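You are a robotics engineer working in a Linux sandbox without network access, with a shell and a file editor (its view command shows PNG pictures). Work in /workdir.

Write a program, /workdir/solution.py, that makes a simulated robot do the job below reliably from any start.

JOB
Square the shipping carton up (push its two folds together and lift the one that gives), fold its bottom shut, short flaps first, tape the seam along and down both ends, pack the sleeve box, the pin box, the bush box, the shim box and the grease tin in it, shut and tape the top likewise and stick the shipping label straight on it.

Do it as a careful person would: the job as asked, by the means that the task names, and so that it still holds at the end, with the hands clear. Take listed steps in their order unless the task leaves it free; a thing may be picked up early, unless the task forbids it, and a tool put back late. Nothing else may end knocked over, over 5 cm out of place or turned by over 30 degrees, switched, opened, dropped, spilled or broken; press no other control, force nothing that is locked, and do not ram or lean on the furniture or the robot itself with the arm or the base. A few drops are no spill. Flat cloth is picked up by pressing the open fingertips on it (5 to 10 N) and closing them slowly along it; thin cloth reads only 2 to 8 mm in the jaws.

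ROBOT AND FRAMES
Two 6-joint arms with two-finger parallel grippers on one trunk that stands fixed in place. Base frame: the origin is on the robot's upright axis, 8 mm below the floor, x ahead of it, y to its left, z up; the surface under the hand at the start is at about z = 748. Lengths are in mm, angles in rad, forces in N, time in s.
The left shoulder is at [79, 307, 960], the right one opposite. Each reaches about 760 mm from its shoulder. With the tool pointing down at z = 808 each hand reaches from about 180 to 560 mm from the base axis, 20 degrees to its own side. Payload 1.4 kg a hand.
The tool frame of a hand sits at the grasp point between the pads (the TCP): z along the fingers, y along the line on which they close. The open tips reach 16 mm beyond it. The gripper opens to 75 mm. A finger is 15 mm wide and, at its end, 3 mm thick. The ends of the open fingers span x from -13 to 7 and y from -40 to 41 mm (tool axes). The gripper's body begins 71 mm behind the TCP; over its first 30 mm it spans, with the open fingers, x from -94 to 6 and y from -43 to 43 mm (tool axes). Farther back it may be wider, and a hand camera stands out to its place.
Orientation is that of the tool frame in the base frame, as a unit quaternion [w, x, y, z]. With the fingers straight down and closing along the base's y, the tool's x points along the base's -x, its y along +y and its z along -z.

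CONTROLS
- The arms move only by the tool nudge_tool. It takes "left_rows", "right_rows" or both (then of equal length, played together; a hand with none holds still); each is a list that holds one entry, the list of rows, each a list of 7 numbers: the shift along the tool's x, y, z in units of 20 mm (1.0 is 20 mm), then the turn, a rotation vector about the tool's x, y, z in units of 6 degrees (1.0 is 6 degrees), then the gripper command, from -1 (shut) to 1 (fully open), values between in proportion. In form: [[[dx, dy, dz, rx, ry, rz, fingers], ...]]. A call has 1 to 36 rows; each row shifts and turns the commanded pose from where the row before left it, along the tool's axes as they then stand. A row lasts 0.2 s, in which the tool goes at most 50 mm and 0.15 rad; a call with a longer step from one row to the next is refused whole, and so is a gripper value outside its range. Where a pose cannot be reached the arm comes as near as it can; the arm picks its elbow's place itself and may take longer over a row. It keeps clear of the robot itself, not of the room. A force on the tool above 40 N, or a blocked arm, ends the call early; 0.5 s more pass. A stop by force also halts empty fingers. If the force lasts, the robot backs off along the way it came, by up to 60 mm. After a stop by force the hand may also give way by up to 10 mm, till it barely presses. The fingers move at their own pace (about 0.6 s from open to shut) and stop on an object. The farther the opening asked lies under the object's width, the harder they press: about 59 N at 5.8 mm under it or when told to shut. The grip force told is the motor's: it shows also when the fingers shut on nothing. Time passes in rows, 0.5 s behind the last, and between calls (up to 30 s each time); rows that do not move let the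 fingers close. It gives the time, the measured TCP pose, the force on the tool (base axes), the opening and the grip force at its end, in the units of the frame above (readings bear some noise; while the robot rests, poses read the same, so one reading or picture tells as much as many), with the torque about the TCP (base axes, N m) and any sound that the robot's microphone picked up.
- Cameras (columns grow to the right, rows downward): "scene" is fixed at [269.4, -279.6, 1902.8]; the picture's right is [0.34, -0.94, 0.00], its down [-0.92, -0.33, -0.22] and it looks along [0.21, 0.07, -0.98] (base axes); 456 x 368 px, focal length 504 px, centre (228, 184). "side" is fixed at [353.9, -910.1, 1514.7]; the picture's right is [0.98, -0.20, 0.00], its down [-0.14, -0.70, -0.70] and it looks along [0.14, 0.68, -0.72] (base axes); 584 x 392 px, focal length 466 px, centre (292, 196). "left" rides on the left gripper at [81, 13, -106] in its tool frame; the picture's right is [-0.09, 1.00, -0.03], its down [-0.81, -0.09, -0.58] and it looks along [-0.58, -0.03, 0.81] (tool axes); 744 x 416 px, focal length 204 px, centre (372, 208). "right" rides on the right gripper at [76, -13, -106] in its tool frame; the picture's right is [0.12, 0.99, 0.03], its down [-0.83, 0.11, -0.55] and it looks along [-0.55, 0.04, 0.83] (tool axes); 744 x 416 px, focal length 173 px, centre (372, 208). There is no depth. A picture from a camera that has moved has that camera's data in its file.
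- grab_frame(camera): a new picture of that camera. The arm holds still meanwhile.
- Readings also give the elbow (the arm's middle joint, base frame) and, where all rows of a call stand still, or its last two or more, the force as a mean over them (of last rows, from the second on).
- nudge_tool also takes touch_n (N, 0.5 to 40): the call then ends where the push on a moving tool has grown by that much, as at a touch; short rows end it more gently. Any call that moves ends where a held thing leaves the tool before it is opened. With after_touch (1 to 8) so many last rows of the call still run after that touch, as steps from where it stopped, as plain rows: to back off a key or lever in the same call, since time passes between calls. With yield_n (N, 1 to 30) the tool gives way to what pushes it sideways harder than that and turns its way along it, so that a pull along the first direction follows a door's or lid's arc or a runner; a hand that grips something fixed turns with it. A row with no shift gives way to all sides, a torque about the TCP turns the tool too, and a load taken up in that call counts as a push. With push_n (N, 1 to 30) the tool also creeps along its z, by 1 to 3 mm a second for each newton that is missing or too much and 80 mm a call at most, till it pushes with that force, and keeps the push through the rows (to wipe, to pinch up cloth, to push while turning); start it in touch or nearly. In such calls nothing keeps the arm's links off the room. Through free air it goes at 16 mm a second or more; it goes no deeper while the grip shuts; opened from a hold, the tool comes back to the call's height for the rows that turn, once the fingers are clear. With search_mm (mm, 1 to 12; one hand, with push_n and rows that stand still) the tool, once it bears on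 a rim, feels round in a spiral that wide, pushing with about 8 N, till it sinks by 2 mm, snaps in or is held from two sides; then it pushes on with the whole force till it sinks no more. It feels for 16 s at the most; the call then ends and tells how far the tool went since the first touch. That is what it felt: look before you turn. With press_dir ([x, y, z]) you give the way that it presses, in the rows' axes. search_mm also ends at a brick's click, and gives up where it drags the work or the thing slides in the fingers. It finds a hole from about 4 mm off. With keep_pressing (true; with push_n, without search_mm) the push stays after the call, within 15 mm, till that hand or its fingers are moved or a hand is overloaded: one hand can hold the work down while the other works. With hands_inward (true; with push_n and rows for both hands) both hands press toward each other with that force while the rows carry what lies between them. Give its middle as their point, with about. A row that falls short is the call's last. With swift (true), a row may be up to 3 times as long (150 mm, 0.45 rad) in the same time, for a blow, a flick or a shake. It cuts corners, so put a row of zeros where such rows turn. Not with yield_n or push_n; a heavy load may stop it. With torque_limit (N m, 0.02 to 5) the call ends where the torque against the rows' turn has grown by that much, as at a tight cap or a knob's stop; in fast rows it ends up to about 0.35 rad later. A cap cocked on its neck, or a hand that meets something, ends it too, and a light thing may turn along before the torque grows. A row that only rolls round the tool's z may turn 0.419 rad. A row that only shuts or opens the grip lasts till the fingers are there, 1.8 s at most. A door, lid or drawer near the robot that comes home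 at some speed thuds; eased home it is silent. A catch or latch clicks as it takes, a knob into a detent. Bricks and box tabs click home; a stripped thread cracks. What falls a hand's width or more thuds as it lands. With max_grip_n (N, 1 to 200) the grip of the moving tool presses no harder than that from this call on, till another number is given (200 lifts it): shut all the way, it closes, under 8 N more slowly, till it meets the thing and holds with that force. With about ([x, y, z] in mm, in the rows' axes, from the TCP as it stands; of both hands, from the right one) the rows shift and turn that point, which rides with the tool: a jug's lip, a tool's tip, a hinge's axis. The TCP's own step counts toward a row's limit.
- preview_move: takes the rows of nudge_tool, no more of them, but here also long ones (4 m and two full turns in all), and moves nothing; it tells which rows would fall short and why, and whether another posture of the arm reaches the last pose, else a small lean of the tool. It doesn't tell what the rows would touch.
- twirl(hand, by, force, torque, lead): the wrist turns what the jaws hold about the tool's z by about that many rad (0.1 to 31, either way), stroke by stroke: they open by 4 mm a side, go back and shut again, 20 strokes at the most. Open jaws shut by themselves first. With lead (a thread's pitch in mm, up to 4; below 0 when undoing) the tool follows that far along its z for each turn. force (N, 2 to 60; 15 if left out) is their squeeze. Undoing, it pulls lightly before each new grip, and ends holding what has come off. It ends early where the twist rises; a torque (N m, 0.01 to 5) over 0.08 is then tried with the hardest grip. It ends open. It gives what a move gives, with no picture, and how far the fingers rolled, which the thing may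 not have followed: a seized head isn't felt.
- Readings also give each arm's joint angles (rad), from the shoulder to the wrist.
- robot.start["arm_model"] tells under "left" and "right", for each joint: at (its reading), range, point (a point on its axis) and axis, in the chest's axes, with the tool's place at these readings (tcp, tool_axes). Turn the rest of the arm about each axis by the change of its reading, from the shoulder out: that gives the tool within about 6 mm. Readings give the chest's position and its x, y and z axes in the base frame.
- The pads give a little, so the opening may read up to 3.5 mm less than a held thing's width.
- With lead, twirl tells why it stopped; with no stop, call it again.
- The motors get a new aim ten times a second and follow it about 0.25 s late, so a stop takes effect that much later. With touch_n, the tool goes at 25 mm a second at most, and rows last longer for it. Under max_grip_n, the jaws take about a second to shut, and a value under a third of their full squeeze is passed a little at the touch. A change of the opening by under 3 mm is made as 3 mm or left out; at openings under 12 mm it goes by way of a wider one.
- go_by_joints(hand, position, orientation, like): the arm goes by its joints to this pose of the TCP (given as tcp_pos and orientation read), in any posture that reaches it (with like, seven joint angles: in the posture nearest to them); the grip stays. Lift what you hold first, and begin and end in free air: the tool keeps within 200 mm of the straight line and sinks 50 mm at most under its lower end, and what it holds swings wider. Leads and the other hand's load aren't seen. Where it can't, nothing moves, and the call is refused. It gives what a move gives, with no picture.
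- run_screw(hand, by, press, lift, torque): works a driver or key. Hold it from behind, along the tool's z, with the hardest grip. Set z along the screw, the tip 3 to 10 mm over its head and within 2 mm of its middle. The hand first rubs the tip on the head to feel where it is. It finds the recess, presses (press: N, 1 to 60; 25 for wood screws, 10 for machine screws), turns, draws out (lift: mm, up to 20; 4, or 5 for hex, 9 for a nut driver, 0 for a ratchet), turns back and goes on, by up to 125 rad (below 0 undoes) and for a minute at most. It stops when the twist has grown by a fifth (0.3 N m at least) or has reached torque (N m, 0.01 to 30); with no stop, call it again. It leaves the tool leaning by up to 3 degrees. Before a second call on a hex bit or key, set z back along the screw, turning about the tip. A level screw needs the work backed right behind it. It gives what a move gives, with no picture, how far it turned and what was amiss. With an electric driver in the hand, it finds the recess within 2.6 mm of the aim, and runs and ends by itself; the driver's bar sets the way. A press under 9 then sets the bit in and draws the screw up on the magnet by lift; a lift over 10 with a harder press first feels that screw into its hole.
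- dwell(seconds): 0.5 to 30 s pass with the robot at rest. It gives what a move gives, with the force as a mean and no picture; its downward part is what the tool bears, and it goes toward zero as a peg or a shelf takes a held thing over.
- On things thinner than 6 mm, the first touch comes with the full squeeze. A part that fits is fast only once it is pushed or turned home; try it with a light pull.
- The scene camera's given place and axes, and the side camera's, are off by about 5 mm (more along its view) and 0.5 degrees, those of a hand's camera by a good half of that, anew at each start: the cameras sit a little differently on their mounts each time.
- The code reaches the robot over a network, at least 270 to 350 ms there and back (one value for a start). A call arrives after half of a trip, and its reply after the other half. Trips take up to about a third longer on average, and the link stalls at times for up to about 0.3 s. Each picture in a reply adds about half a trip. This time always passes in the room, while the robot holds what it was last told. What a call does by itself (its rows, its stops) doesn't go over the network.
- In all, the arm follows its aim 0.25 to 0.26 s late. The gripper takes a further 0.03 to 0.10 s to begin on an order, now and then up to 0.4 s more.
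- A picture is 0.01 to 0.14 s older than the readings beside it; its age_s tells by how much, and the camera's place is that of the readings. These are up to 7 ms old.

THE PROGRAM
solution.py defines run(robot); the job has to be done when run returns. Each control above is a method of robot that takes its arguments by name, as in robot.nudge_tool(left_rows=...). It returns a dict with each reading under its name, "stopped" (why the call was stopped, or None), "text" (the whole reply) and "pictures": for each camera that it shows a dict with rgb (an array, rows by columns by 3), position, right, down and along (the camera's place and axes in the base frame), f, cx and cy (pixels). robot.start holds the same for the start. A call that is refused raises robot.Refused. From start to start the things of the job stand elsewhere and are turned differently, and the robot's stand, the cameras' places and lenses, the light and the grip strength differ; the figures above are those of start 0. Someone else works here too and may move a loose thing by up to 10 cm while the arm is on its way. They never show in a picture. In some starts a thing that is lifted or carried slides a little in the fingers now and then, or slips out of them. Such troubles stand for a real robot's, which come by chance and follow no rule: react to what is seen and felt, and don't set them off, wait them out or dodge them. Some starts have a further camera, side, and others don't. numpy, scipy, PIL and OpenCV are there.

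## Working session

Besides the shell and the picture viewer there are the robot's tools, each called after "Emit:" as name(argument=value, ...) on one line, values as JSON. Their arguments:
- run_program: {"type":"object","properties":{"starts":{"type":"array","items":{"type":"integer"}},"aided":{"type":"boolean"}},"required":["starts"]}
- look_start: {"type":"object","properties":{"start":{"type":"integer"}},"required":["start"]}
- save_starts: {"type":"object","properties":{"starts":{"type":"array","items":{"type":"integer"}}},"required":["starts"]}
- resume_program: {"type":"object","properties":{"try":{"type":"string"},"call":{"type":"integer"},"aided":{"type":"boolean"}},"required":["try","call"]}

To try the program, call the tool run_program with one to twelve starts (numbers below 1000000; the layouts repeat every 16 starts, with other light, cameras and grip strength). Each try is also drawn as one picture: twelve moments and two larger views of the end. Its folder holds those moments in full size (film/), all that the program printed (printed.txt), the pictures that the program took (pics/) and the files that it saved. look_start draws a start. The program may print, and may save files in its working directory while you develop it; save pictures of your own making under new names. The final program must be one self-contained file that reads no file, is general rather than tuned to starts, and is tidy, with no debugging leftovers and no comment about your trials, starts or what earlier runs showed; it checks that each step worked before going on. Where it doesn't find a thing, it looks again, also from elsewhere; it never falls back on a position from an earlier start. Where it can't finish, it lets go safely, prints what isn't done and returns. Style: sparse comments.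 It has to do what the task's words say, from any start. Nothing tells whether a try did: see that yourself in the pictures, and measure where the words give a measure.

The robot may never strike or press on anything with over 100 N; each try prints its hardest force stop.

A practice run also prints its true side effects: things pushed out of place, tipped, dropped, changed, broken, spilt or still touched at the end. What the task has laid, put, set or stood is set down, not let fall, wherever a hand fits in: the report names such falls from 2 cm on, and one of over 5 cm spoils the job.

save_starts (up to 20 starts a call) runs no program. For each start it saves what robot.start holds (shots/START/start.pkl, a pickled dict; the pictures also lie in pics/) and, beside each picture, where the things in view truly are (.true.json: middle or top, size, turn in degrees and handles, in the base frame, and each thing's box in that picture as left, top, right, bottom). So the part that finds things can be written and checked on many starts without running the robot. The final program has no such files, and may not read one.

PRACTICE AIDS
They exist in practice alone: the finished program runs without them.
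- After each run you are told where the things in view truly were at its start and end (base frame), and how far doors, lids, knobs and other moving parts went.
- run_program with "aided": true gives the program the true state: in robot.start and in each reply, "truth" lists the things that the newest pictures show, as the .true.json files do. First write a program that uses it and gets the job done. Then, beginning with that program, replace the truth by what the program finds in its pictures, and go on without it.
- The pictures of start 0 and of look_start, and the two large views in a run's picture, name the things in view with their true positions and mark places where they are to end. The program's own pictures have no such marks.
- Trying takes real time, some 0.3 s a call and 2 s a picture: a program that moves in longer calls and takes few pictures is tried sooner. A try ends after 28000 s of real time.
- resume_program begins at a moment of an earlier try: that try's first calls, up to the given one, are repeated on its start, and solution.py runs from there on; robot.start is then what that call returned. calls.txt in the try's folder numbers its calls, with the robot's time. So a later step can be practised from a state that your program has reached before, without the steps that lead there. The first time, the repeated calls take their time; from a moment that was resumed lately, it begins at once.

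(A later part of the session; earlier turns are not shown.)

Emit:
run_program(starts=[36,38,39], aided=true)

```text
start 36: the program ran to its end; ended at 2093 s after 946 calls; force stops 0; side effects: none; picture: runs/091_start36/film.png
truly, at the start (base frame, mm): shipping carton middle [514.0, -278.0, 736.0], turned -103.0 degrees; sleeve box middle [499.0, -81.0, 749.0], turned -20.0 degrees; shipping carton inside top [473.0, -268.0, 812.0], turned -103.0 degrees; pin box middle [578.0, 187.0, 749.0], turned 3.0 degrees; bush box middle [423.0, 118.0, 751.0], turned -154.0 degrees; shim box middle [528.0, 56.0, 748.0], turned 34.0 degrees; grease tin middle [566.0, -31.0, 749.0], turned 101.0 degrees; shipping label middle [689.0, 29.0, 809.0], turned -90.0 degrees; shipping carton left bottom flap middle [442.0, -225.0, 742.0], turned to 0.0 degrees (shut 90.0, open 0.0); shipping carton front bottom flap middle [430.0, -258.0, 736.0], turned to 0.0 degrees (shut 90.0, open 0.0); shipping carton back bottom flap middle [396.0, -404.0, 745.0], turned to 0.0 degrees (shut 90.0, open 0.0); shipping carton left wall middle [523.0, -244.0, 742.0], turned to 2.0 degrees (shut 90.0, open 0.0); shipping carton right bottom flap middle [391.0, -439.0, 738.0], turned to -0.0 degrees (shut 90.0, open 0.0); shipping carton back wall middle [480.0, -424.0, 745.0], turned to 178.0 degrees (shut 90.0, open 0.0); shipping carton left top flap middle [603.0, -263.0, 742.0], turned to 0.0 degrees (shut 90.0, open 0.0); shipping carton right wall middle [472.0, -458.0, 738.0], turned to 2.0 degrees (shut 90.0, open 0.0)
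truly, at the end (base frame, mm): shipping carton middle [538.0, -164.0, 784.0], turned -51.0 degrees; sleeve box middle [448.0, -179.0, 756.0], turned 131.0 degrees; shipping carton inside top [479.0, -213.0, 742.0], turned -51.0 degrees; pin box middle [510.0, -254.0, 756.0], turned 132.0 degrees; bush box middle [441.0, -168.0, 788.0], turned -49.0 degrees; shim box middle [518.0, -265.0, 785.0], turned 132.0 degrees; grease tin middle [479.0, -217.0, 786.0], turned 132.0 degrees; shipping label middle [507.0, -189.0, 834.0], turned -140.0 degrees; shipping carton back wall middle [418.0, -260.0, 784.0], turned to 89.3 degrees (shut 90.0, open 0.0); shipping carton back top flap middle [448.0, -236.0, 832.0], turned to 90.1 degrees (shut 90.0, open 0.0); shipping carton right top flap middle [525.0, -269.0, 828.0], turned to 90.0 degrees (shut 90.0, open 0.0); shipping carton left top flap middle [431.0, -156.0, 828.0], turned to 90.0 degrees (shut 90.0, open 0.0); shipping carton back bottom flap middle [448.0, -236.0, 736.0], turned to 90.0 degrees (shut 90.0, open 0.0); shipping carton right wall middle [549.0, -299.0, 784.0], turned to 90.7 degrees (shut 90.0, open 0.0); shipping carton front top flap middle [509.0, -189.0, 832.0], turned to 90.3 degrees (shut 90.0, open 0.0); shipping carton right bottom flap middle [525.0, -269.0, 739.0], turned to 89.7 degrees (shut 90.0, open 0.0)
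truly, parts that move: shipping carton left bottom flap turns from 90 (shut) to 0 (open) degrees: 0 at the start, -0.3 to 151.4 on the way, 89.7 at the end; shipping carton front bottom flap turns from 90 (shut) to 0 (open) degrees: 0 at the start, 0 to 90.4 on the way, 90 at the end; shipping carton back bottom flap turns from 90 (shut) to 0 (open) degrees: 0 at the start, -1.9 to 90.4 on the way, 90 at the end; shipping carton left wall turns from 90 (shut) to 0 (open) degrees: 2 at the start, 2 to 92.4 on the way, 90.7 at the end; shipping carton right bottom flap turns from 90 (shut) to 0 (open) degrees: -0 at the start, -0 to 152.4 on the way, 89.7 at the end; shipping carton back wall turns from 90 (shut) to 0 (open) degrees: 178 at the start, 45 to 178 on the way, 89.3 at the end; shipping carton left top flap turns from 90 (shut) to 0 (open) degrees: 0 at the start, -1.9 to 105.1 on the way, 90 at the end; shipping carton right wall turns from 90 (shut) to 0 (open) degrees: 2 at the start, 2 to 135 on the way, 90.7 at the end

start 38: the program ran to its end; ended at 1774 s after 806 calls; force stops 0; side effects: none; picture: runs/091_start38/film.png
truly, at the start (base frame, mm): shipping carton middle [510.0, -92.0, 750.0], turned -80.0 degrees; sleeve box middle [406.0, 142.0, 762.0], turned -83.0 degrees; shipping carton inside top [469.0, -99.0, 826.0], turned -80.0 degrees; pin box middle [507.0, 183.0, 762.0], turned 64.0 degrees; bush box middle [390.0, 277.0, 764.0], turned 160.0 degrees; shim box middle [563.0, 117.0, 761.0], turned 174.0 degrees; grease tin middle [547.0, 291.0, 763.0], turned 33.0 degrees; shipping label middle [667.0, 138.0, 823.0], turned -92.0 degrees; shipping carton left bottom flap middle [423.0, -72.0, 756.0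], turned to 0.0 degrees (shut 90.0, open 0.0); shipping carton front bottom flap middle [426.0, -107.0, 750.0], turned to 0.0 degrees (shut 90.0, open 0.0); shipping carton back bottom flap middle [453.0, -255.0, 759.0], turned to 0.0 degrees (shut 90.0, open 0.0); shipping carton left wall middle [504.0, -57.0, 756.0], turned to 2.0 degrees (shut 90.0, open 0.0); shipping carton right bottom flap middle [463.0, -289.0, 752.0], turned to -0.0 degrees (shut 90.0, open 0.0); shipping carton back wall middle [538.0, -239.0, 759.0], turned to 178.0 degrees (shut 90.0, open 0.0); shipping carton left top flap middle [585.0, -42.0, 756.0], turned to 0.0 degrees (shut 90.0, open 0.0); shipping carton right wall middle [544.0, -274.0, 752.0], turned to 2.0 degrees (shut 90.0, open 0.0)
truly, at the end (base frame, mm): shipping carton middle [523.0, -163.0, 798.0], turned -51.0 degrees; sleeve box middle [431.0, -176.0, 769.0], turned 129.0 degrees; shipping carton inside top [463.0, -211.0, 756.0], turned -51.0 degrees; pin box middle [489.0, -250.0, 769.0], turned -51.0 degrees; shim box middle [497.0, -264.0, 797.0], turned -50.0 degrees; grease tin middle [462.0, -220.0, 799.0], turned -169.0 degrees; shipping label middle [488.0, -183.0, 848.0], turned -141.0 degrees; shipping carton back top flap middle [432.0, -234.0, 846.0], turned to 90.1 degrees (shut 90.0, open 0.0); shipping carton back wall middle [402.0, -258.0, 798.0], turned to 89.2 degrees (shut 90.0, open 0.0); shipping carton right top flap middle [509.0, -268.0, 842.0], turned to 89.9 degrees (shut 90.0, open 0.0); shipping carton left top flap middle [416.0, -154.0, 842.0], turned to 89.9 degrees (shut 90.0, open 0.0); shipping carton right wall middle [533.0, -298.0, 798.0], turned to 90.8 degrees (shut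 90.0, open 0.0); shipping carton back bottom flap middle [432.0, -234.0, 750.0], turned to 90.0 degrees (shut 90.0, open 0.0); shipping carton front top flap middle [493.0, -187.0, 846.0], turned to 90.3 degrees (shut 90.0, open 0.0); red tape gun middle [539.0, -493.0, 777.0], turned -21.0 degrees; shipping carton right bottom flap middle [509.0, -268.0, 753.0], turned to 89.7 degrees (shut 90.0, open 0.0)
truly, parts that move: shipping carton left bottom flap turns from 90 (shut) to 0 (open) degrees: 0 at the start, 0 to 152.5 on the way, 89.7 at the end; shipping carton front bottom flap turns from 90 (shut) to 0 (open) degrees: 0 at the start, 0 to 90.4 on the way, 90 at the end; shipping carton back bottom flap turns from 90 (shut) to 0 (open) degrees: 0 at the start, -2.5 to 90.4 on the way, 90 at the end; shipping carton left wall turns from 90 (shut) to 0 (open) degrees: 2 at the start, 2 to 135 on the way, 90.8 at the end; shipping carton right bottom flap turns from 90 (shut) to 0 (open) degrees: -0 at the start, -0 to 149.4 on the way, 89.7 at the end; shipping carton back wall turns from 90 (shut) to 0 (open) degrees: 178 at the start, 45 to 178 on the way, 89.2 at the end; shipping carton left top flap turns from 90 (shut) to 0 (open) degrees: 0 at the start, 0 to 109.1 on the way, 89.9 at the end; shipping carton right wall turns from 90 (shut) to 0 (open) degrees: 2 at the start, 2 to 135 on the way, 90.8 at the end

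start 39: the program ran to its end; ended at 1638 s after 713 calls; force stops 0; side effects: none; picture: runs/091_start39/film.png
truly, at the start (base frame, mm): shipping carton middle [420.0, -171.0, 732.0], turned -89.0 degrees; sleeve box middle [406.0, 61.0, 744.0], turned -161.0 degrees; shipping carton inside top [378.0, -172.0, 809.0], turned -89.0 degrees; pin box middle [397.0, 159.0, 744.0], turned -80.0 degrees; bush box middle [484.0, 234.0, 746.0], turned 162.0 degrees; shim box middle [304.0, 177.0, 743.0], turned -47.0 degrees; grease tin middle [305.0, 94.0, 746.0], turned 114.0 degrees; shipping label middle [575.0, 121.0, 806.0], turned -85.0 degrees; shipping carton left bottom flap middle [337.0, -137.0, 739.0], turned to 0.0 degrees (shut 90.0, open 0.0); shipping carton front bottom flap middle [333.0, -172.0, 732.0], turned to 0.0 degrees (shut 90.0, open 0.0); shipping carton left wall middle [419.0, -136.0, 739.0], turned to 2.0 degrees (shut 90.0, open 0.0); shipping carton back bottom flap middle [335.0, -322.0, 741.0], turned to 0.0 degrees (shut 90.0, open 0.0); shipping carton left top flap middle [502.0, -135.0, 739.0], turned to 0.0 degrees (shut 90.0, open 0.0); shipping carton back wall middle [422.0, -321.0, 741.0], turned to 178.0 degrees (shut 90.0, open 0.0); shipping carton front top flap middle [506.0, -170.0, 732.0], turned to 0.0 degrees (shut 90.0, open 0.0); shipping carton right bottom flap middle [340.0, -357.0, 735.0], turned to -0.0 degrees (shut 90.0, open 0.0)
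truly, at the end (base frame, mm): shipping carton middle [498.0, -159.0, 780.0], turned -49.0 degrees; sleeve box middle [410.0, -179.0, 751.0], turned -49.0 degrees; shipping carton inside top [440.0, -209.0, 738.0], turned -49.0 degrees; pin box middle [466.0, -248.0, 751.0], turned -48.0 degrees; bush box middle [399.0, -165.0, 780.0], turned -49.0 degrees; shim box middle [475.0, -258.0, 777.0], turned 132.0 degrees; grease tin middle [440.0, -215.0, 780.0], turned -116.0 degrees; shipping label middle [468.0, -182.0, 830.0], turned -139.0 degrees; shipping carton back top flap middle [410.0, -233.0, 828.0], turned to 90.1 degrees (shut 90.0, open 0.0); shipping carton back wall middle [381.0, -258.0, 780.0], turned to 89.5 degrees (shut 90.0, open 0.0); red tape gun middle [429.0, -535.0, 759.0], turned -36.0 degrees; shipping carton right top flap middle [488.0, -264.0, 825.0], turned to 90.0 degrees (shut 90.0, open 0.0); shipping carton left top flap middle [391.0, -153.0, 825.0], turned to 90.0 degrees (shut 90.0, open 0.0); shipping carton right wall middle [512.0, -294.0, 780.0], turned to 90.5 degrees (shut 90.0, open 0.0); shipping carton back bottom flap middle [410.0, -233.0, 732.0], turned to 90.0 degrees (shut 90.0, open 0.0); shipping carton front top flap middle [469.0, -184.0, 828.0], turned to 90.3 degrees (shut 90.0, open 0.0)
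truly, parts that move: shipping carton left bottom flap turns from 90 (shut) to 0 (open) degrees: 0 at the start, 0 to 151.7 on the way, 89.7 at the end; shipping carton front bottom flap turns from 90 (shut) to 0 (open) degrees: 0 at the start, -1.7 to 90.4 on the way, 90 at the end; shipping carton left wall turns from 90 (shut) to 0 (open) degrees: 2 at the start, 2 to 92.7 on the way, 90.5 at the end; shipping carton back bottom flap turns from 90 (shut) to 0 (open) degrees: 0 at the start, -1.5 to 90.4 on the way, 90 at the end; shipping carton left top flap turns from 90 (shut) to 0 (open) degrees: 0 at the start, 0 to 105.1 on the way, 90 at the end; shipping carton back wall turns from 90 (shut) to 0 (open) degrees: 178 at the start, 45 to 178 on the way, 89.5 at the end; shipping carton front top flap turns from 90 (shut) to 0 (open) degrees: 0 at the start, -0.5 to 90.3 on the way, 90.3 at the end; shipping carton right bottom flap turns from 90 (shut) to 0 (open) degrees: -0 at the start, -0 to 152 on the way, 89.7 at the end
```

```bash
cd /workdir && ./ls_ 091 | cut -c1-2500; grep -h "^label" runs/091*/log.txt
```

```text
#### 091_start36 prepare@51 lay_out@111 square@206 stand_up@220 shut@264 seal_bottom@366...............(snap) turn_over@418 STOP 461 stopped in row 4 (right hand): the held thing left the tool; the commanded pose is now the measured one MISSED the sleeve box has slipped out of the fingers MISSED the sleeve box has moved MISSED the sleeve box has moved STOP 618 stopped in row 7 (left hand): the held thing left the tool; the commanded pose is now the measured one MISSED the grease tin has slipped out of the fingers pack@749 shut2@800 cannot tape gunright -0.95 seal_top@898.................(snap) stick_label@943 finish@946 
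#### 091_start38 prepare@52 lay_out@52 square@111 stand_up@128 shut@170 seal_bottom@273..............(snap) turn_over@326 pack@592 shut2@646 cannot tape gunright -2.62 seal_top@752...............(snap) stick_label@803 finish@806 
#### 091_start39 prepare@51 lay_out@51 site [40.7  7.1  0. ] 0.72 square@137 stand_up@150 shut@192 STOP 244 stopped in row 5 (right hand): the held thing left the tool; the commanded pose is now the measured one MISSED the tape gun has slipped out of the fingers seal_bottom@309...............(snap) turn_over@354 pack@519 shut2@567 cannot tape gunright -2.71 seal_top@665.................(snap).(snap) stick_label@710 finish@713 
label 0.81 [   3.1    0.6 -100.1] 0.0
label 0.77 [   3.2    8.7 -102.3] 0.0
label 0.84 [  3.3   4.5 -99.9] -0.5
```

View /workdir/runs/091_start38/film.png

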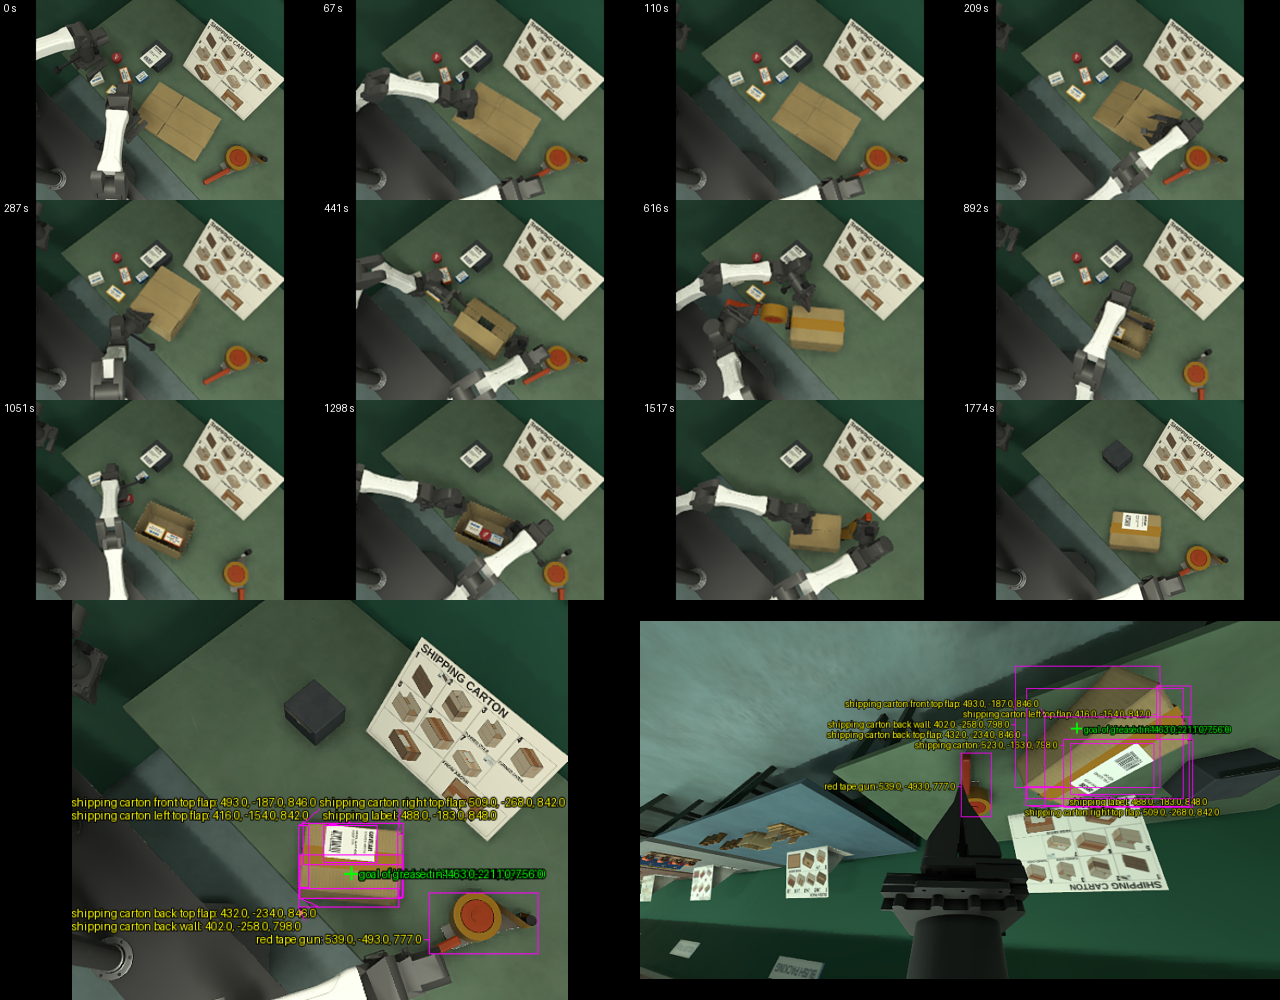

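```bash
cd /workdir; ./lg 091 36 | awk '/== turn_over/{f=1} /== pack/{f=0} f' | cut -c1-150 | head -60
```

```text
== turn_over call 418 t 954 
pack the sleeve box [19.3  0.  -0.9  0.3  5.1] 0.22 0.22 6r ball[88, 14, -120]@[465, -248, 863] | 0.23 5r ball[-82, -42, -62]@[453, -61, 905] | 0.26 6
move the sleeve box [  48.    34.6   -1.1 -229.  -211.9   -9.1    8.4] 0.32 0.32 3 value | 0.38 2 value | 0.46 4r J4
  hover 0.72 [-1. -2.  0.]
  down [-4.   1.5 -2.2]
  took 0.4 [-11.1   1.4 -19.2] [-8.  -6.8 13. ] tilt 3
  seat [8.3 7.2 1.5] 0.84
  put [-1.7 -0.2  1.9]
take the sleeve box [168.5] 0.46 0.46 0r J4 | 0.47 1r J6 | 6.33 1r ball[88, -14, -120]@[363, 146, 856]
  hover 0.64 [-1.5  1.4  0. ]
  down [-6.5 -5.7 -6.7]
  took -0.0 [-2.9 -3.6 -7.2] [ -4.7 -10.7  -1.8] tilt 2
STOP 461 stopped in row 4 (right hand): the held thing left the tool; the commanded pose is now the measured one
MISSED the sleeve box has slipped out of the fingers
  sleeve box [432.8   9.1 113. ] 0.41 0.42 1.054
pack the sleeve box [20.   0.9 -0.8  0.6  3.3] 0.23 0.23 6r ball[-85, -34, -81]@[447, -66, 884] | 0.24 5r ball[-82, -41, -62]@[453, -61, 905] | 0.24 6
move the sleeve box [37.8 20.9 -0.  36.5 41.1 86.8 45.6] 0.91 
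  hover 0.51 [-2.6 15.   0. ]
MISSED the sleeve box has moved
  sleeve box [428.4  26.7 112.4] 0.44 0.70 1.056
move the sleeve box [ 23.5 180.   -3.2   8.   12.2  93.8  44.8] 0.61 
  hover 0.61 [ 0.9 -1.3  0. ]
  down [-1.5  0.8 -2.3]
  took 0.7 [ -6.7   6.2 -10.5] [-4.9 -7.9  7.9] tilt 1
  seat [-2.8 -3.4  2.9] 0.86
  put [-0.8  0.4  6.5]
take the sleeve box [16.1] 0.94 
  hover 0.0 [0. 0. 0.]
MISSED the sleeve box has moved
  sleeve box [510.6  21.1  25.3] 0.36 0.72 1.062
pack the sleeve box [21.   1.  -0.6  1.1  1.8] 0.23 0.23 6r ball[-85, -34, -81]@[447, -66, 885] | 0.23 6r link | 0.23 5r ball[88, 14, -120]@[465, -248
move the sleeve box [  9.6 -28.   -6.3 -34.1  38.7   0.  -16.3] 0.49 0.49 8 value | 0.83 9l J3 | 0.95 2 value
  hover 0.79 [ 0.9 -0.2  0. ]
  down [-2.3  1.8 -3.4]
  took 1.5 [ -5.    3.5 -13. ] [ 7.6 -6.4  6.4] tilt 2
  seat [ 1.   0.7 -0. ] 0.91
  put [-2.5  0.1 -0. ]
take the sleeve box [0.] 1.0 
  hover 0.86 [-4.2  2.6  0. ]
  down [-1.6  0.2 -2.1]
  took -0.2 [ -7.3  -7.6 -17.1] [10.2 -6.7  4.9] tilt 2
  seat [ 0.4 -1.1  1. ] 0.9
  put [-0.2 -0.6  1.3]
  packed 0.63
pack the pin box [20.7 -0.3 -0.4  1.5 15.5] 0.25 0.25 5r ball[88, 14, -120]@[431, -79, 900] | 0.26 6r ball[88, 14, -120]@[430, -78, 860] | 0.26 6r lin
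move the pin box [  29.5  -87.    -4.6 -125.  -156.5  -45.4    5.1] 0.33 0.33 3 value | 0.42 2 value | 0.55 8 value
  hover 0.68 [0.4 4.8 0. ]
  down [-2.2 -1.2 -1. ]
  took 2.0 [-3.4  2.1 -6.3] [10.5 -4.5  5.7] tilt 1
  seat [-0.6  3.5  1.8] 0.6
  put [-1.5  0.   0.4]
take the pin box [168.5] 0.55 0.55 0r J3 | 0.93 1r J6 | 4.32 1r ball[88, -14, -120]@[549, -49, 852]
  hover 0.35 [-1.3 -3.2  0. ]
  down [-1.1 -2.9 -3.6]
  took 1.4 [ 0.3 -1.5 -2.9] [7.1 6.3 7.9] tilt 10
  seat [  4.8  -2.9 -10.8] 0.84
  put [0.7 0.3 2. ]
  packed 0.66
pack the grease tin [-1.9 -0.  -0.2 -2.4 16. ] 0.56 0.56 6r ball[-85, -34, -81]@[446, -256, 886] | 0.89 0 value | 0.92 5r ball[-85, -34, -81]@[446, -2
move the grease tin [ -14.1 -175.1    9.2  -49.4 -145.   107.   127.3] 0.39 0.39 8 value | 0.55 6l J6 | 0.55 7l J6
```

Emit:
run_program(starts=[41,42,43,44], aided=true)

```text
start 41: the program ran to its end; ended at 512 s after 210 calls; force stops 0; side effects: order carton on the floor; picture: runs/092_start41/film.png
truly, at the start (base frame, mm): shipping carton middle [510.0, -198.0, 742.0], turned -76.0 degrees; sleeve box middle [391.0, 7.0, 754.0], turned 149.0 degrees; shipping carton inside top [470.0, -209.0, 819.0], turned -76.0 degrees; pin box middle [339.0, 101.0, 754.0], turned -10.0 degrees; bush box middle [364.0, 198.0, 756.0], turned 12.0 degrees; shim box middle [470.0, 105.0, 753.0], turned -93.0 degrees; grease tin middle [489.0, -14.0, 756.0], turned -78.0 degrees; shipping label middle [579.0, 40.0, 816.0], turned -74.0 degrees; shipping carton left bottom flap middle [422.0, -184.0, 749.0], turned to 0.0 degrees (shut 90.0, open 0.0); shipping carton front bottom flap middle [427.0, -219.0, 742.0], turned to 0.0 degrees (shut 90.0, open 0.0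); shipping carton left wall middle [502.0, -164.0, 749.0], turned to 2.0 degrees (shut 90.0, open 0.0); label feeder middle [604.0, 47.0, 778.0], turned -74.0 degrees; shipping carton back bottom flap middle [463.0, -365.0, 751.0], turned to 0.0 degrees (shut 90.0, open 0.0); shipping carton left top flap middle [582.0, -144.0, 749.0], turned to 0.0 degrees (shut 90.0, open 0.0); shipping carton right bottom flap middle [475.0, -398.0, 745.0], turned to -0.0 degrees (shut 90.0, open 0.0); shipping carton front top flap middle [594.0, -177.0, 742.0], turned to 0.0 degrees (shut 90.0, open 0.0)
truly, at the end (base frame, mm): shipping carton middle [-148.0, -560.0, 114.0], turned 114.0 degrees; sleeve box middle [391.0, 279.0, 754.0], turned -174.0 degrees; pin box middle [339.0, 101.0, 754.0], turned -10.0 degrees; bush box middle [364.0, 198.0, 756.0], turned 12.0 degrees; shim box middle [470.0, 105.0, 753.0], turned -93.0 degrees; grease tin middle [487.0, 188.0, 756.0], turned -80.0 degrees; shipping label middle [579.0, 40.0, 816.0], turned -75.0 degrees; label feeder middle [604.0, 47.0, 778.0], turned -74.0 degrees
truly, parts that move: shipping carton left bottom flap turns from 90 (shut) to 0 (open) degrees: 0 at the start, -0.2 to 18.7 on the way, 8.3 at the end; shipping carton front bottom flap turns from 90 (shut) to 0 (open) degrees: 0 at the start, -12.8 to 0 on the way, -4.7 at the end; shipping carton left wall turns from 90 (shut) to 0 (open) degrees: 2 at the start, 2 to 135 on the way, 56 at the end; shipping carton back bottom flap turns from 90 (shut) to 0 (open) degrees: 0 at the start, -7.6 to 3.4 on the way, -1.4 at the end; shipping carton left top flap turns from 90 (shut) to 0 (open) degrees: 0 at the start, -0.9 to 1.5 on the way, -0.8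 at the end; shipping carton right bottom flap turns from 90 (shut) to 0 (open) degrees: -0 at the start, -0 to 14.4 on the way, 1.9 at the end; shipping carton front top flap turns from 90 (shut) to 0 (open) degrees: 0 at the start, 0 to 1.9 on the way, 0.5 at the end; shipping carton back wall turns from 90 (shut) to 0 (open) degrees: 178 at the start, 45 to 178 on the way, 124 at the end

start 42: the program ran to its end; ended at 1843 s after 843 calls; force stops 0; side effects: none; picture: runs/092_start42/film.png
truly, at the start (base frame, mm): shipping carton middle [459.0, -211.0, 747.0], turned -78.0 degrees; sleeve box middle [384.0, 128.0, 759.0], turned -108.0 degrees; shipping carton inside top [418.0, -220.0, 823.0], turned -78.0 degrees; pin box middle [414.0, 221.0, 759.0], turned -4.0 degrees; bush box middle [375.0, -12.0, 761.0], turned 80.0 degrees; shim box middle [562.0, 192.0, 758.0], turned -158.0 degrees; grease tin middle [514.0, -18.0, 761.0], turned -13.0 degrees; shipping label middle [599.0, 51.0, 820.0], turned -91.0 degrees; shipping carton left bottom flap middle [371.0, -194.0, 753.0], turned to 0.0 degrees (shut 90.0, open 0.0); shipping carton front bottom flap middle [375.0, -229.0, 747.0], turned to 0.0 degrees (shut 90.0, open 0.0); shipping carton left wall middle [452.0, -176.0, 753.0], turned to 2.0 degrees (shut 90.0, open 0.0); shipping carton back bottom flap middle [407.0, -375.0, 756.0], turned to 0.0 degrees (shut 90.0, open 0.0); shipping carton back wall middle [491.0, -357.0, 756.0], turned to 178.0 degrees (shut 90.0, open 0.0); shipping carton left top flap middle [533.0, -159.0, 753.0], turned to 0.0 degrees (shut 90.0, open 0.0); shipping carton front top flap middle [544.0, -192.0, 747.0], turned to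 0.0 degrees (shut 90.0, open 0.0); shipping carton back top flap middle [576.0, -339.0, 756.0], turned to 0.0 degrees (shut 90.0, open 0.0)
truly, at the end (base frame, mm): shipping carton middle [504.0, -154.0, 795.0], turned -50.0 degrees; sleeve box middle [415.0, -172.0, 766.0], turned -51.0 degrees; shipping carton inside top [445.0, -203.0, 753.0], turned -50.0 degrees; pin box middle [473.0, -240.0, 766.0], turned -50.0 degrees; bush box middle [404.0, -159.0, 797.0], turned -50.0 degrees; grease tin middle [445.0, -206.0, 796.0], turned 86.0 degrees; shipping label middle [470.0, -182.0, 846.0], turned -140.0 degrees; shipping carton back top flap middle [416.0, -228.0, 843.0], turned to 90.1 degrees (shut 90.0, open 0.0); shipping carton back wall middle [387.0, -253.0, 795.0], turned to 90.4 degrees (shut 90.0, open 0.0); shipping carton right top flap middle [492.0, -260.0, 839.0], turned to 90.0 degrees (shut 90.0, open 0.0); red tape gun middle [456.0, -592.0, 774.0], turned 48.0 degrees; shipping carton right wall middle [517.0, -289.0, 795.0], turned to 89.6 degrees (shut 90.0, open 0.0); shipping carton left top flap middle [398.0, -147.0, 839.0], turned to 90.0 degrees (shut 90.0, open 0.0); shipping carton back bottom flap middle [416.0, -228.0, 747.0], turned to 90.0 degrees (shut 90.0, open 0.0); shipping carton front top flap middle [475.0, -178.0, 843.0], turned to 90.3 degrees (shut 90.0, open 0.0); shipping carton left wall middle [374.0, -117.0, 795.0], turned to 89.6 degrees (shut 90.0, open 0.0)
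truly, parts that move: shipping carton left bottom flap turns from 90 (shut) to 0 (open) degrees: 0 at the start, -0.4 to 151.5 on the way, 89.7 at the end; shipping carton front bottom flap turns from 90 (shut) to 0 (open) degrees: 0 at the start, -1.4 to 90.4 on the way, 90 at the end; shipping carton left wall turns from 90 (shut) to 0 (open) degrees: 2 at the start, 2 to 135 on the way, 89.6 at the end; shipping carton back bottom flap turns from 90 (shut) to 0 (open) degrees: 0 at the start, -2 to 90.4 on the way, 90 at the end; shipping carton back wall turns from 90 (shut) to 0 (open) degrees: 178 at the start, 45 to 178 on the way, 90.4 at the end; shipping carton left top flap turns from 90 (shut) to 0 (open) degrees: 0 at the start, 0 to 107.3 on the way, 90 at the end; shipping carton front top flap turns from 90 (shut) to 0 (open) degrees: 0 at the start, -0.7 to 90.3 on the way, 90.3 at the end; shipping carton back top flap turns from 90 (shut) to 0 (open) degrees: 0 at the start, 0 to 90.3 on the way, 90.1 at the end

start 43: the program ran to its end; ended at 1902 s after 847 calls; force stops 0; side effects: none; picture: runs/092_start43/film.png
truly, at the start (base frame, mm): shipping carton middle [452.0, -324.0, 736.0], turned -99.0 degrees; sleeve box middle [344.0, -115.0, 748.0], turned -22.0 degrees; shipping carton inside top [411.0, -317.0, 813.0], turned -99.0 degrees; pin box middle [356.0, -5.0, 748.0], turned -13.0 degrees; bush box middle [387.0, 83.0, 750.0], turned 176.0 degrees; shim box middle [513.0, 121.0, 747.0], turned 78.0 degrees; grease tin middle [465.0, -124.0, 750.0], turned -170.0 degrees; shipping label middle [613.0, -49.0, 809.0], turned -95.0 degrees; shipping carton left bottom flap middle [377.0, -276.0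, 743.0], turned to 0.0 degrees (shut 90.0, open 0.0); shipping carton front bottom flap middle [367.0, -310.0, 736.0], turned to 0.0 degrees (shut 90.0, open 0.0); shipping carton left wall middle [458.0, -289.0, 743.0], turned to 2.0 degrees (shut 90.0, open 0.0); shipping carton back bottom flap middle [343.0, -457.0, 745.0], turned to 0.0 degrees (shut 90.0, open 0.0); shipping carton left top flap middle [539.0, -303.0, 743.0], turned to 0.0 degrees (shut 90.0, open 0.0); shipping carton back wall middle [428.0, -472.0, 745.0], turned to 178.0 degrees (shut 90.0, open 0.0); shipping carton front top flap middle [538.0, -338.0, 736.0], turned to 0.0 degrees (shut 90.0, open 0.0); shipping carton back top flap middle [513.0, -486.0, 745.0], turned to 0.0 degrees (shut 90.0, open 0.0)
truly, at the end (base frame, mm): shipping carton middle [530.0, -201.0, 784.0], turned -50.0 degrees; sleeve box middle [444.0, -221.0, 755.0], turned 131.0 degrees; shipping carton inside top [471.0, -250.0, 742.0], turned -50.0 degrees; pin box middle [502.0, -289.0, 755.0], turned 131.0 degrees; bush box middle [427.0, -202.0, 785.0], turned 131.0 degrees; shim box middle [502.0, -289.0, 782.0], turned -48.0 degrees; grease tin middle [466.0, -246.0, 784.0], turned 110.0 degrees; shipping label middle [500.0, -227.0, 834.0], turned -141.0 degrees; shipping carton back top flap middle [443.0, -277.0, 832.0], turned to 90.1 degrees (shut 90.0, open 0.0); shipping carton back wall middle [414.0, -302.0, 784.0], turned to 91.1 degrees (shut 90.0, open 0.0); shipping carton right top flap middle [519.0, -308.0, 828.0], turned to 90.0 degrees (shut 90.0, open 0.0); shipping carton left top flap middle [425.0, -195.0, 828.0], turned to 90.0 degrees (shut 90.0, open 0.0); shipping carton front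 top flap middle [501.0, -226.0, 832.0], turned to 90.3 degrees (shut 90.0, open 0.0); shipping carton back bottom flap middle [443.0, -277.0, 736.0], turned to 90.0 degrees (shut 90.0, open 0.0); shipping carton left wall middle [400.0, -166.0, 784.0], turned to 88.9 degrees (shut 90.0, open 0.0); shipping carton left bottom flap middle [425.0, -195.0, 740.0], turned to 89.7 degrees (shut 90.0, open 0.0)
truly, parts that move: shipping carton left bottom flap turns from 90 (shut) to 0 (open) degrees: 0 at the start, 0 to 152.3 on the way, 89.7 at the end; shipping carton front bottom flap turns from 90 (shut) to 0 (open) degrees: 0 at the start, -2.2 to 90.4 on the way, 90 at the end; shipping carton left wall turns from 90 (shut) to 0 (open) degrees: 2 at the start, 2 to 135 on the way, 88.9 at the end; shipping carton back bottom flap turns from 90 (shut) to 0 (open) degrees: 0 at the start, -1.9 to 90.4 on the way, 90 at the end; shipping carton left top flap turns from 90 (shut) to 0 (open) degrees: 0 at the start, 0 to 110.5 on the way, 90 at the end; shipping carton back wall turns from 90 (shut) to 0 (open) degrees: 178 at the start, 45 to 178 on the way, 91.1 at the end; shipping carton front top flap turns from 90 (shut) to 0 (open) degrees: 0 at the start, -0.5 to 90.3 on the way, 90.3 at the end; shipping carton back top flap turns from 90 (shut) to 0 (open) degrees: 0 at the start, -10.4 to 90.3 on the way, 90.1 at the end

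start 44: the program ran to its end; ended at 1742 s after 782 calls; force stops 0; side effects: none; picture: runs/092_start44/film.png
truly, at the start (base frame, mm): shipping carton middle [515.0, -272.0, 741.0], turned -108.0 degrees; sleeve box middle [403.0, -51.0, 754.0], turned -31.0 degrees; shipping carton inside top [475.0, -259.0, 818.0], turned -108.0 degrees; pin box middle [361.0, 77.0, 754.0], turned 43.0 degrees; bush box middle [452.0, 43.0, 757.0], turned -81.0 degrees; shim box middle [524.0, 59.0, 753.0], turned 9.0 degrees; grease tin middle [633.0, -161.0, 754.0], turned 27.0 degrees; shipping label middle [605.0, -46.0, 815.0], turned -94.0 degrees; shipping carton left bottom flap middle [447.0, -213.0, 748.0], turned to 0.0 degrees (shut 90.0, open 0.0); shipping carton front bottom flap middle [433.0, -245.0, 741.0], turned to 0.0 degrees (shut 90.0, open 0.0); shipping carton back bottom flap middle [386.0, -388.0, 750.0], turned to 0.0 degrees (shut 90.0, open 0.0); shipping carton left wall middle [526.0, -239.0, 748.0], turned to 2.0 degrees (shut 90.0, open 0.0); shipping carton right bottom flap middle [379.0, -422.0, 744.0], turned to -0.0 degrees (shut 90.0, open 0.0); shipping carton back wall middle [468.0, -414.0, 750.0], turned to 178.0 degrees (shut 90.0, open 0.0); shipping carton right wall middle [457.0, -448.0, 744.0], turned to 2.0 degrees (shut 90.0, open 0.0); shipping carton left top flap middle [604.0, -264.0, 748.0], turned to 0.0 degrees (shut 90.0, open 0.0)
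truly, at the end (base frame, mm): shipping carton middle [521.0, -198.0, 789.0], turned -50.0 degrees; sleeve box middle [429.0, -213.0, 762.0], turned 130.0 degrees; shipping carton inside top [462.0, -247.0, 747.0], turned -50.0 degrees; pin box middle [497.0, -287.0, 762.0], turned -50.0 degrees; bush box middle [420.0, -202.0, 793.0], turned 129.0 degrees; shim box middle [506.0, -296.0, 790.0], turned 130.0 degrees; grease tin middle [463.0, -252.0, 791.0], turned -27.0 degrees; shipping label middle [493.0, -228.0, 840.0], turned -141.0 degrees; shipping carton back top flap middle [435.0, -274.0, 838.0], turned to 90.1 degrees (shut 90.0, open 0.0); shipping carton back wall middle [405.0, -299.0, 789.0], turned to 91.1 degrees (shut 90.0, open 0.0); shipping carton right top flap middle [510.0, -305.0, 834.0], turned to 90.0 degrees (shut 90.0, open 0.0); shipping carton left top flap middle [416.0, -192.0, 834.0], turned to 90.0 degrees (shut 90.0, open 0.0); shipping carton front top flap middle [492.0, -222.0, 837.0], turned to 90.3 degrees (shut 90.0, open 0.0); shipping carton back bottom flap middle [435.0, -274.0, 741.0], turned to 90.0 degrees (shut 90.0, open 0.0); shipping carton right wall middle [535.0, -334.0, 789.0], turned to 88.9 degrees (shut 90.0, open 0.0); shipping carton left wall middle [391.0, -163.0, 789.0], turned to 88.9 degrees (shut 90.0, open 0.0)
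truly, parts that move: shipping carton left bottom flap turns from 90 (shut) to 0 (open) degrees: 0 at the start, 0 to 152.6 on the way, 89.7 at the end; shipping carton front bottom flap turns from 90 (shut) to 0 (open) degrees: 0 at the start, 0 to 90.3 on the way, 90 at the end; shipping carton back bottom flap turns from 90 (shut) to 0 (open) degrees: 0 at the start, -1.4 to 90.4 on the way, 90 at the end; shipping carton left wall turns from 90 (shut) to 0 (open) degrees: 2 at the start, 2 to 92.4 on the way, 88.9 at the end; shipping carton right bottom flap turns from 90 (shut) to 0 (open) degrees: -0 at the start, -0.9 to 150.5 on the way, 89.7 at the end; shipping carton back wall turns from 90 (shut) to 0 (open) degrees: 178 at the start, 45 to 178 on the way, 91.1 at the end; shipping carton right wall turns from 90 (shut) to 0 (open) degrees: 2 at the start, 2 to 135 on the way, 88.9 at the end; shipping carton left top flap turns from 90 (shut) to 0 (open) degrees: 0 at the start, -0.9 to 106.7 on the way, 90 at the end
```

```bash
cd /workdir; ./ls_ 092 | cut -c1-900; ./lg 092 41 | awk '/== lay_out/{f=1} f' | grep -v "^   " | cut -c1-190 | tail -32; ./mont.py 092:41 "film" 4 0.7 >/dev/null 2>&1; ls runs/092_start41/film
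```

```text
#### 092_start41 prepare@51 lay_out@89 site [-81.4 118.3   0. ] 0.44 site [10.8  2.2  0. ] 0.51 square@169 stand_up@184 FAIL shut ['shut:1867', 'attempts:1518', 'fold_short_flaps:1859', 'crease:1826', 'watch:1275'] Failure('the carton is not to be made out') fail@210(thud) 
#### 092_start42 prepare@51 lay_out@92 site [-6.3 44.9  0. ] 0.71 square@179 stand_up@193 shut@238 seal_bottom@333.................(snap) turn_over@386 MISSED the pin box has moved MISSED the bush box has moved pack@629 shut2@683 cannot tape gunright 0.16 seal_top@791...............(snap).(snap) stick_label@840 finish@843 
#### 092_start43 prepare@51 lay_out@104 site [17.  96.3  0. ] 0.52 square@174 stand_up@192 shut@279 MISSED the tape gun has moved seal_bottom@382................(snap) turn_over@434 pack@612 shut2@699 cannot tape gunright -2.42 seal_top@803.................(snap) stick_label@843 finish@847 
#### 092_start44 prepare@51 lay_out@96 square@174 stand_up@191 shut@235 seal_bottom@330..............(snap) turn_over@379 pack@578 shut2@636 cannot tape gunright -0.87 seal_top@730...............(snap) stick_label@778 finish@782 
square the carton [ 21.2  30.   -7.7 -33.7  34.   -6.1  -3.3] 0.72 
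  pin 9.418058412567461 [-4.6  1.1  5. ] w=2.0 in [400, -114, 819, -74] tilt 0
pin0 [-1.7  4.1 -1.8]
  pin 3.9146797703227776 [-4.1  1.8  0.2] w=2.0 in [403, -114, 819, -75] tilt 0
step 3.8
scoop1 [3.5 2.2 0.7] w=2.0 in [403, -114, 819, -75] tilt 0
watch [ 453.2 -170.8  779.5] [ 6. -8.] 0.5 26.0 [ 0.  0.  0. -0.] [0.96, 0.93, 0.93, 0.93, 0.93, 0.21] w=26.6 in [404, -112, 819, -74] tilt 0
square the carton [  2.8  38.   -3.7 -20.   42.9 -26.1  -9.2] 0.76 
  pin 4.721000457339414 [-3.8 -0.1  0.8] w=26.5 in [404, -112, 819, -74] tilt 0
scoop1 [-8.7 -1.6 -8.9] w=26.6 in [404, -112, 819, -74] tilt 0
watch [434.  -98.2 821.4] [-1.   5.6] 0.5 94.3 [ 0. -0.  0.  0.] [0.8, 0.77, 0.07, 0.05, 0.03, 0.77] w=94.1 in [404, -108, 819, -73] tilt 0
== square call 169 t 403 
stand the carton up [-14.9 -21.7] 0.96 
w=90.8 in [437, -95, 885, -71] tilt 27 [-2.7  0.3  0.2] 2.7
w=85.1 in [306, -184, 952, -81] tilt 52 [ 0.  -2.3  2.8] 2.7
w=81.4 in [380, -167, 924, -81] tilt 71 [-4.1 -3.3 -0.8] 2.7
watch [ 416.3 -178.6  867.5] [-3.7  6.4] 1.7 81.3 [-0. -1.  3.  1.] [0.81, 0.83] w=81.1 in [425, -159, 906, -81] tilt 90
== stand_up call 184 t 450 
fold the flaps [ 0.  15.3 25.7 89.4  7.4 23.1 81.2] 0.48 0.48 1l ball[-85, -34, -81]@[358, -146, 976] | 0.48 1r ball[-4, 12, -44]@[400, -275, 920] | 0.59 2r J4
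  12 [17.9 16.8] [3.3 3.4] lbf=13.8 rbf=12.3 fbf=-3.4 kbf=-2.8 in [425, -141, 906, -73] tilt 90
  31 [24.8 27.7] [3.8 3.6] lbf=14.3 rbf=13.2 fbf=-6.6 kbf=-5.8 in [436, -128, 906, -68] tilt 90
  42 [30.2 34.9] [4.9 4.3] lbf=16.5 rbf=14.4 fbf=-9.1 kbf=-7.6 in [441, -124, 906, -65] tilt 90
  49 [46.8 44.3] [5.1 4.7] lbf=18.7 rbf=4.1 fbf=-12.8 kbf=-1.2 in [442, -124, 906, -60] tilt 90
  64 [83.8 66.5] [3.3 4.5] lbf=6.4 rbf=0.8 fbf=-1.2 kbf=-1.4 in [432, -215, 906, -58] tilt 90
  89 [104.6  93.4] [2.  4.2] lbf=14.7 rbf=0.8 fbf=-3.3 kbf=-1.4 in [432, -215, 906, -58] tilt 90
  120 [115.3 136.7] [2.4 2.7] lbf=18.7 rbf=? fbf=-4.4 kbf=-1.4 in [433, -221, 906, -59] tilt 90
  147 [164.6 160.3] [1.5 1.5] lbf=6.7 rbf=? fbf=-4.3 kbf=-1.4 in [435, -229, 908, -59] tilt 90
  150 [161.7 158.7] [1.5 1.5] lbf=6.7 rbf=? fbf=-4.2 kbf=-1.4 in [434, -228, 907, -59] tilt 90
watch [ 418.6 -160.5  867.5] [ 2.2 18. ] -5.0 80.4 [-13.  88.   3.  88.] [0.05, 0.0, 0.0] w=? in  tilt 91
watch [ 416.3 -178.6  867.5] [ 0. -0.] 0.0 81.3 [-0. 88.  3. 88.] [0.03, 0.0, 0.0] w=? in  tilt 91
FAIL shut ['shut:1867', 'attempts:1518', 'fold_short_flaps:1859', 'crease:1826', 'watch:1275'] Failure('the carton is not to be made out')
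== fail call 210 t 511 (thud)
00_0s.png
01_27s.png
02_46s.png
03_72s.png
04_95s.png
05_148s.png
06_175s.png
07_229s.png
08_276s.png
09_345s.png
10_411s.png
11_512s.png
```

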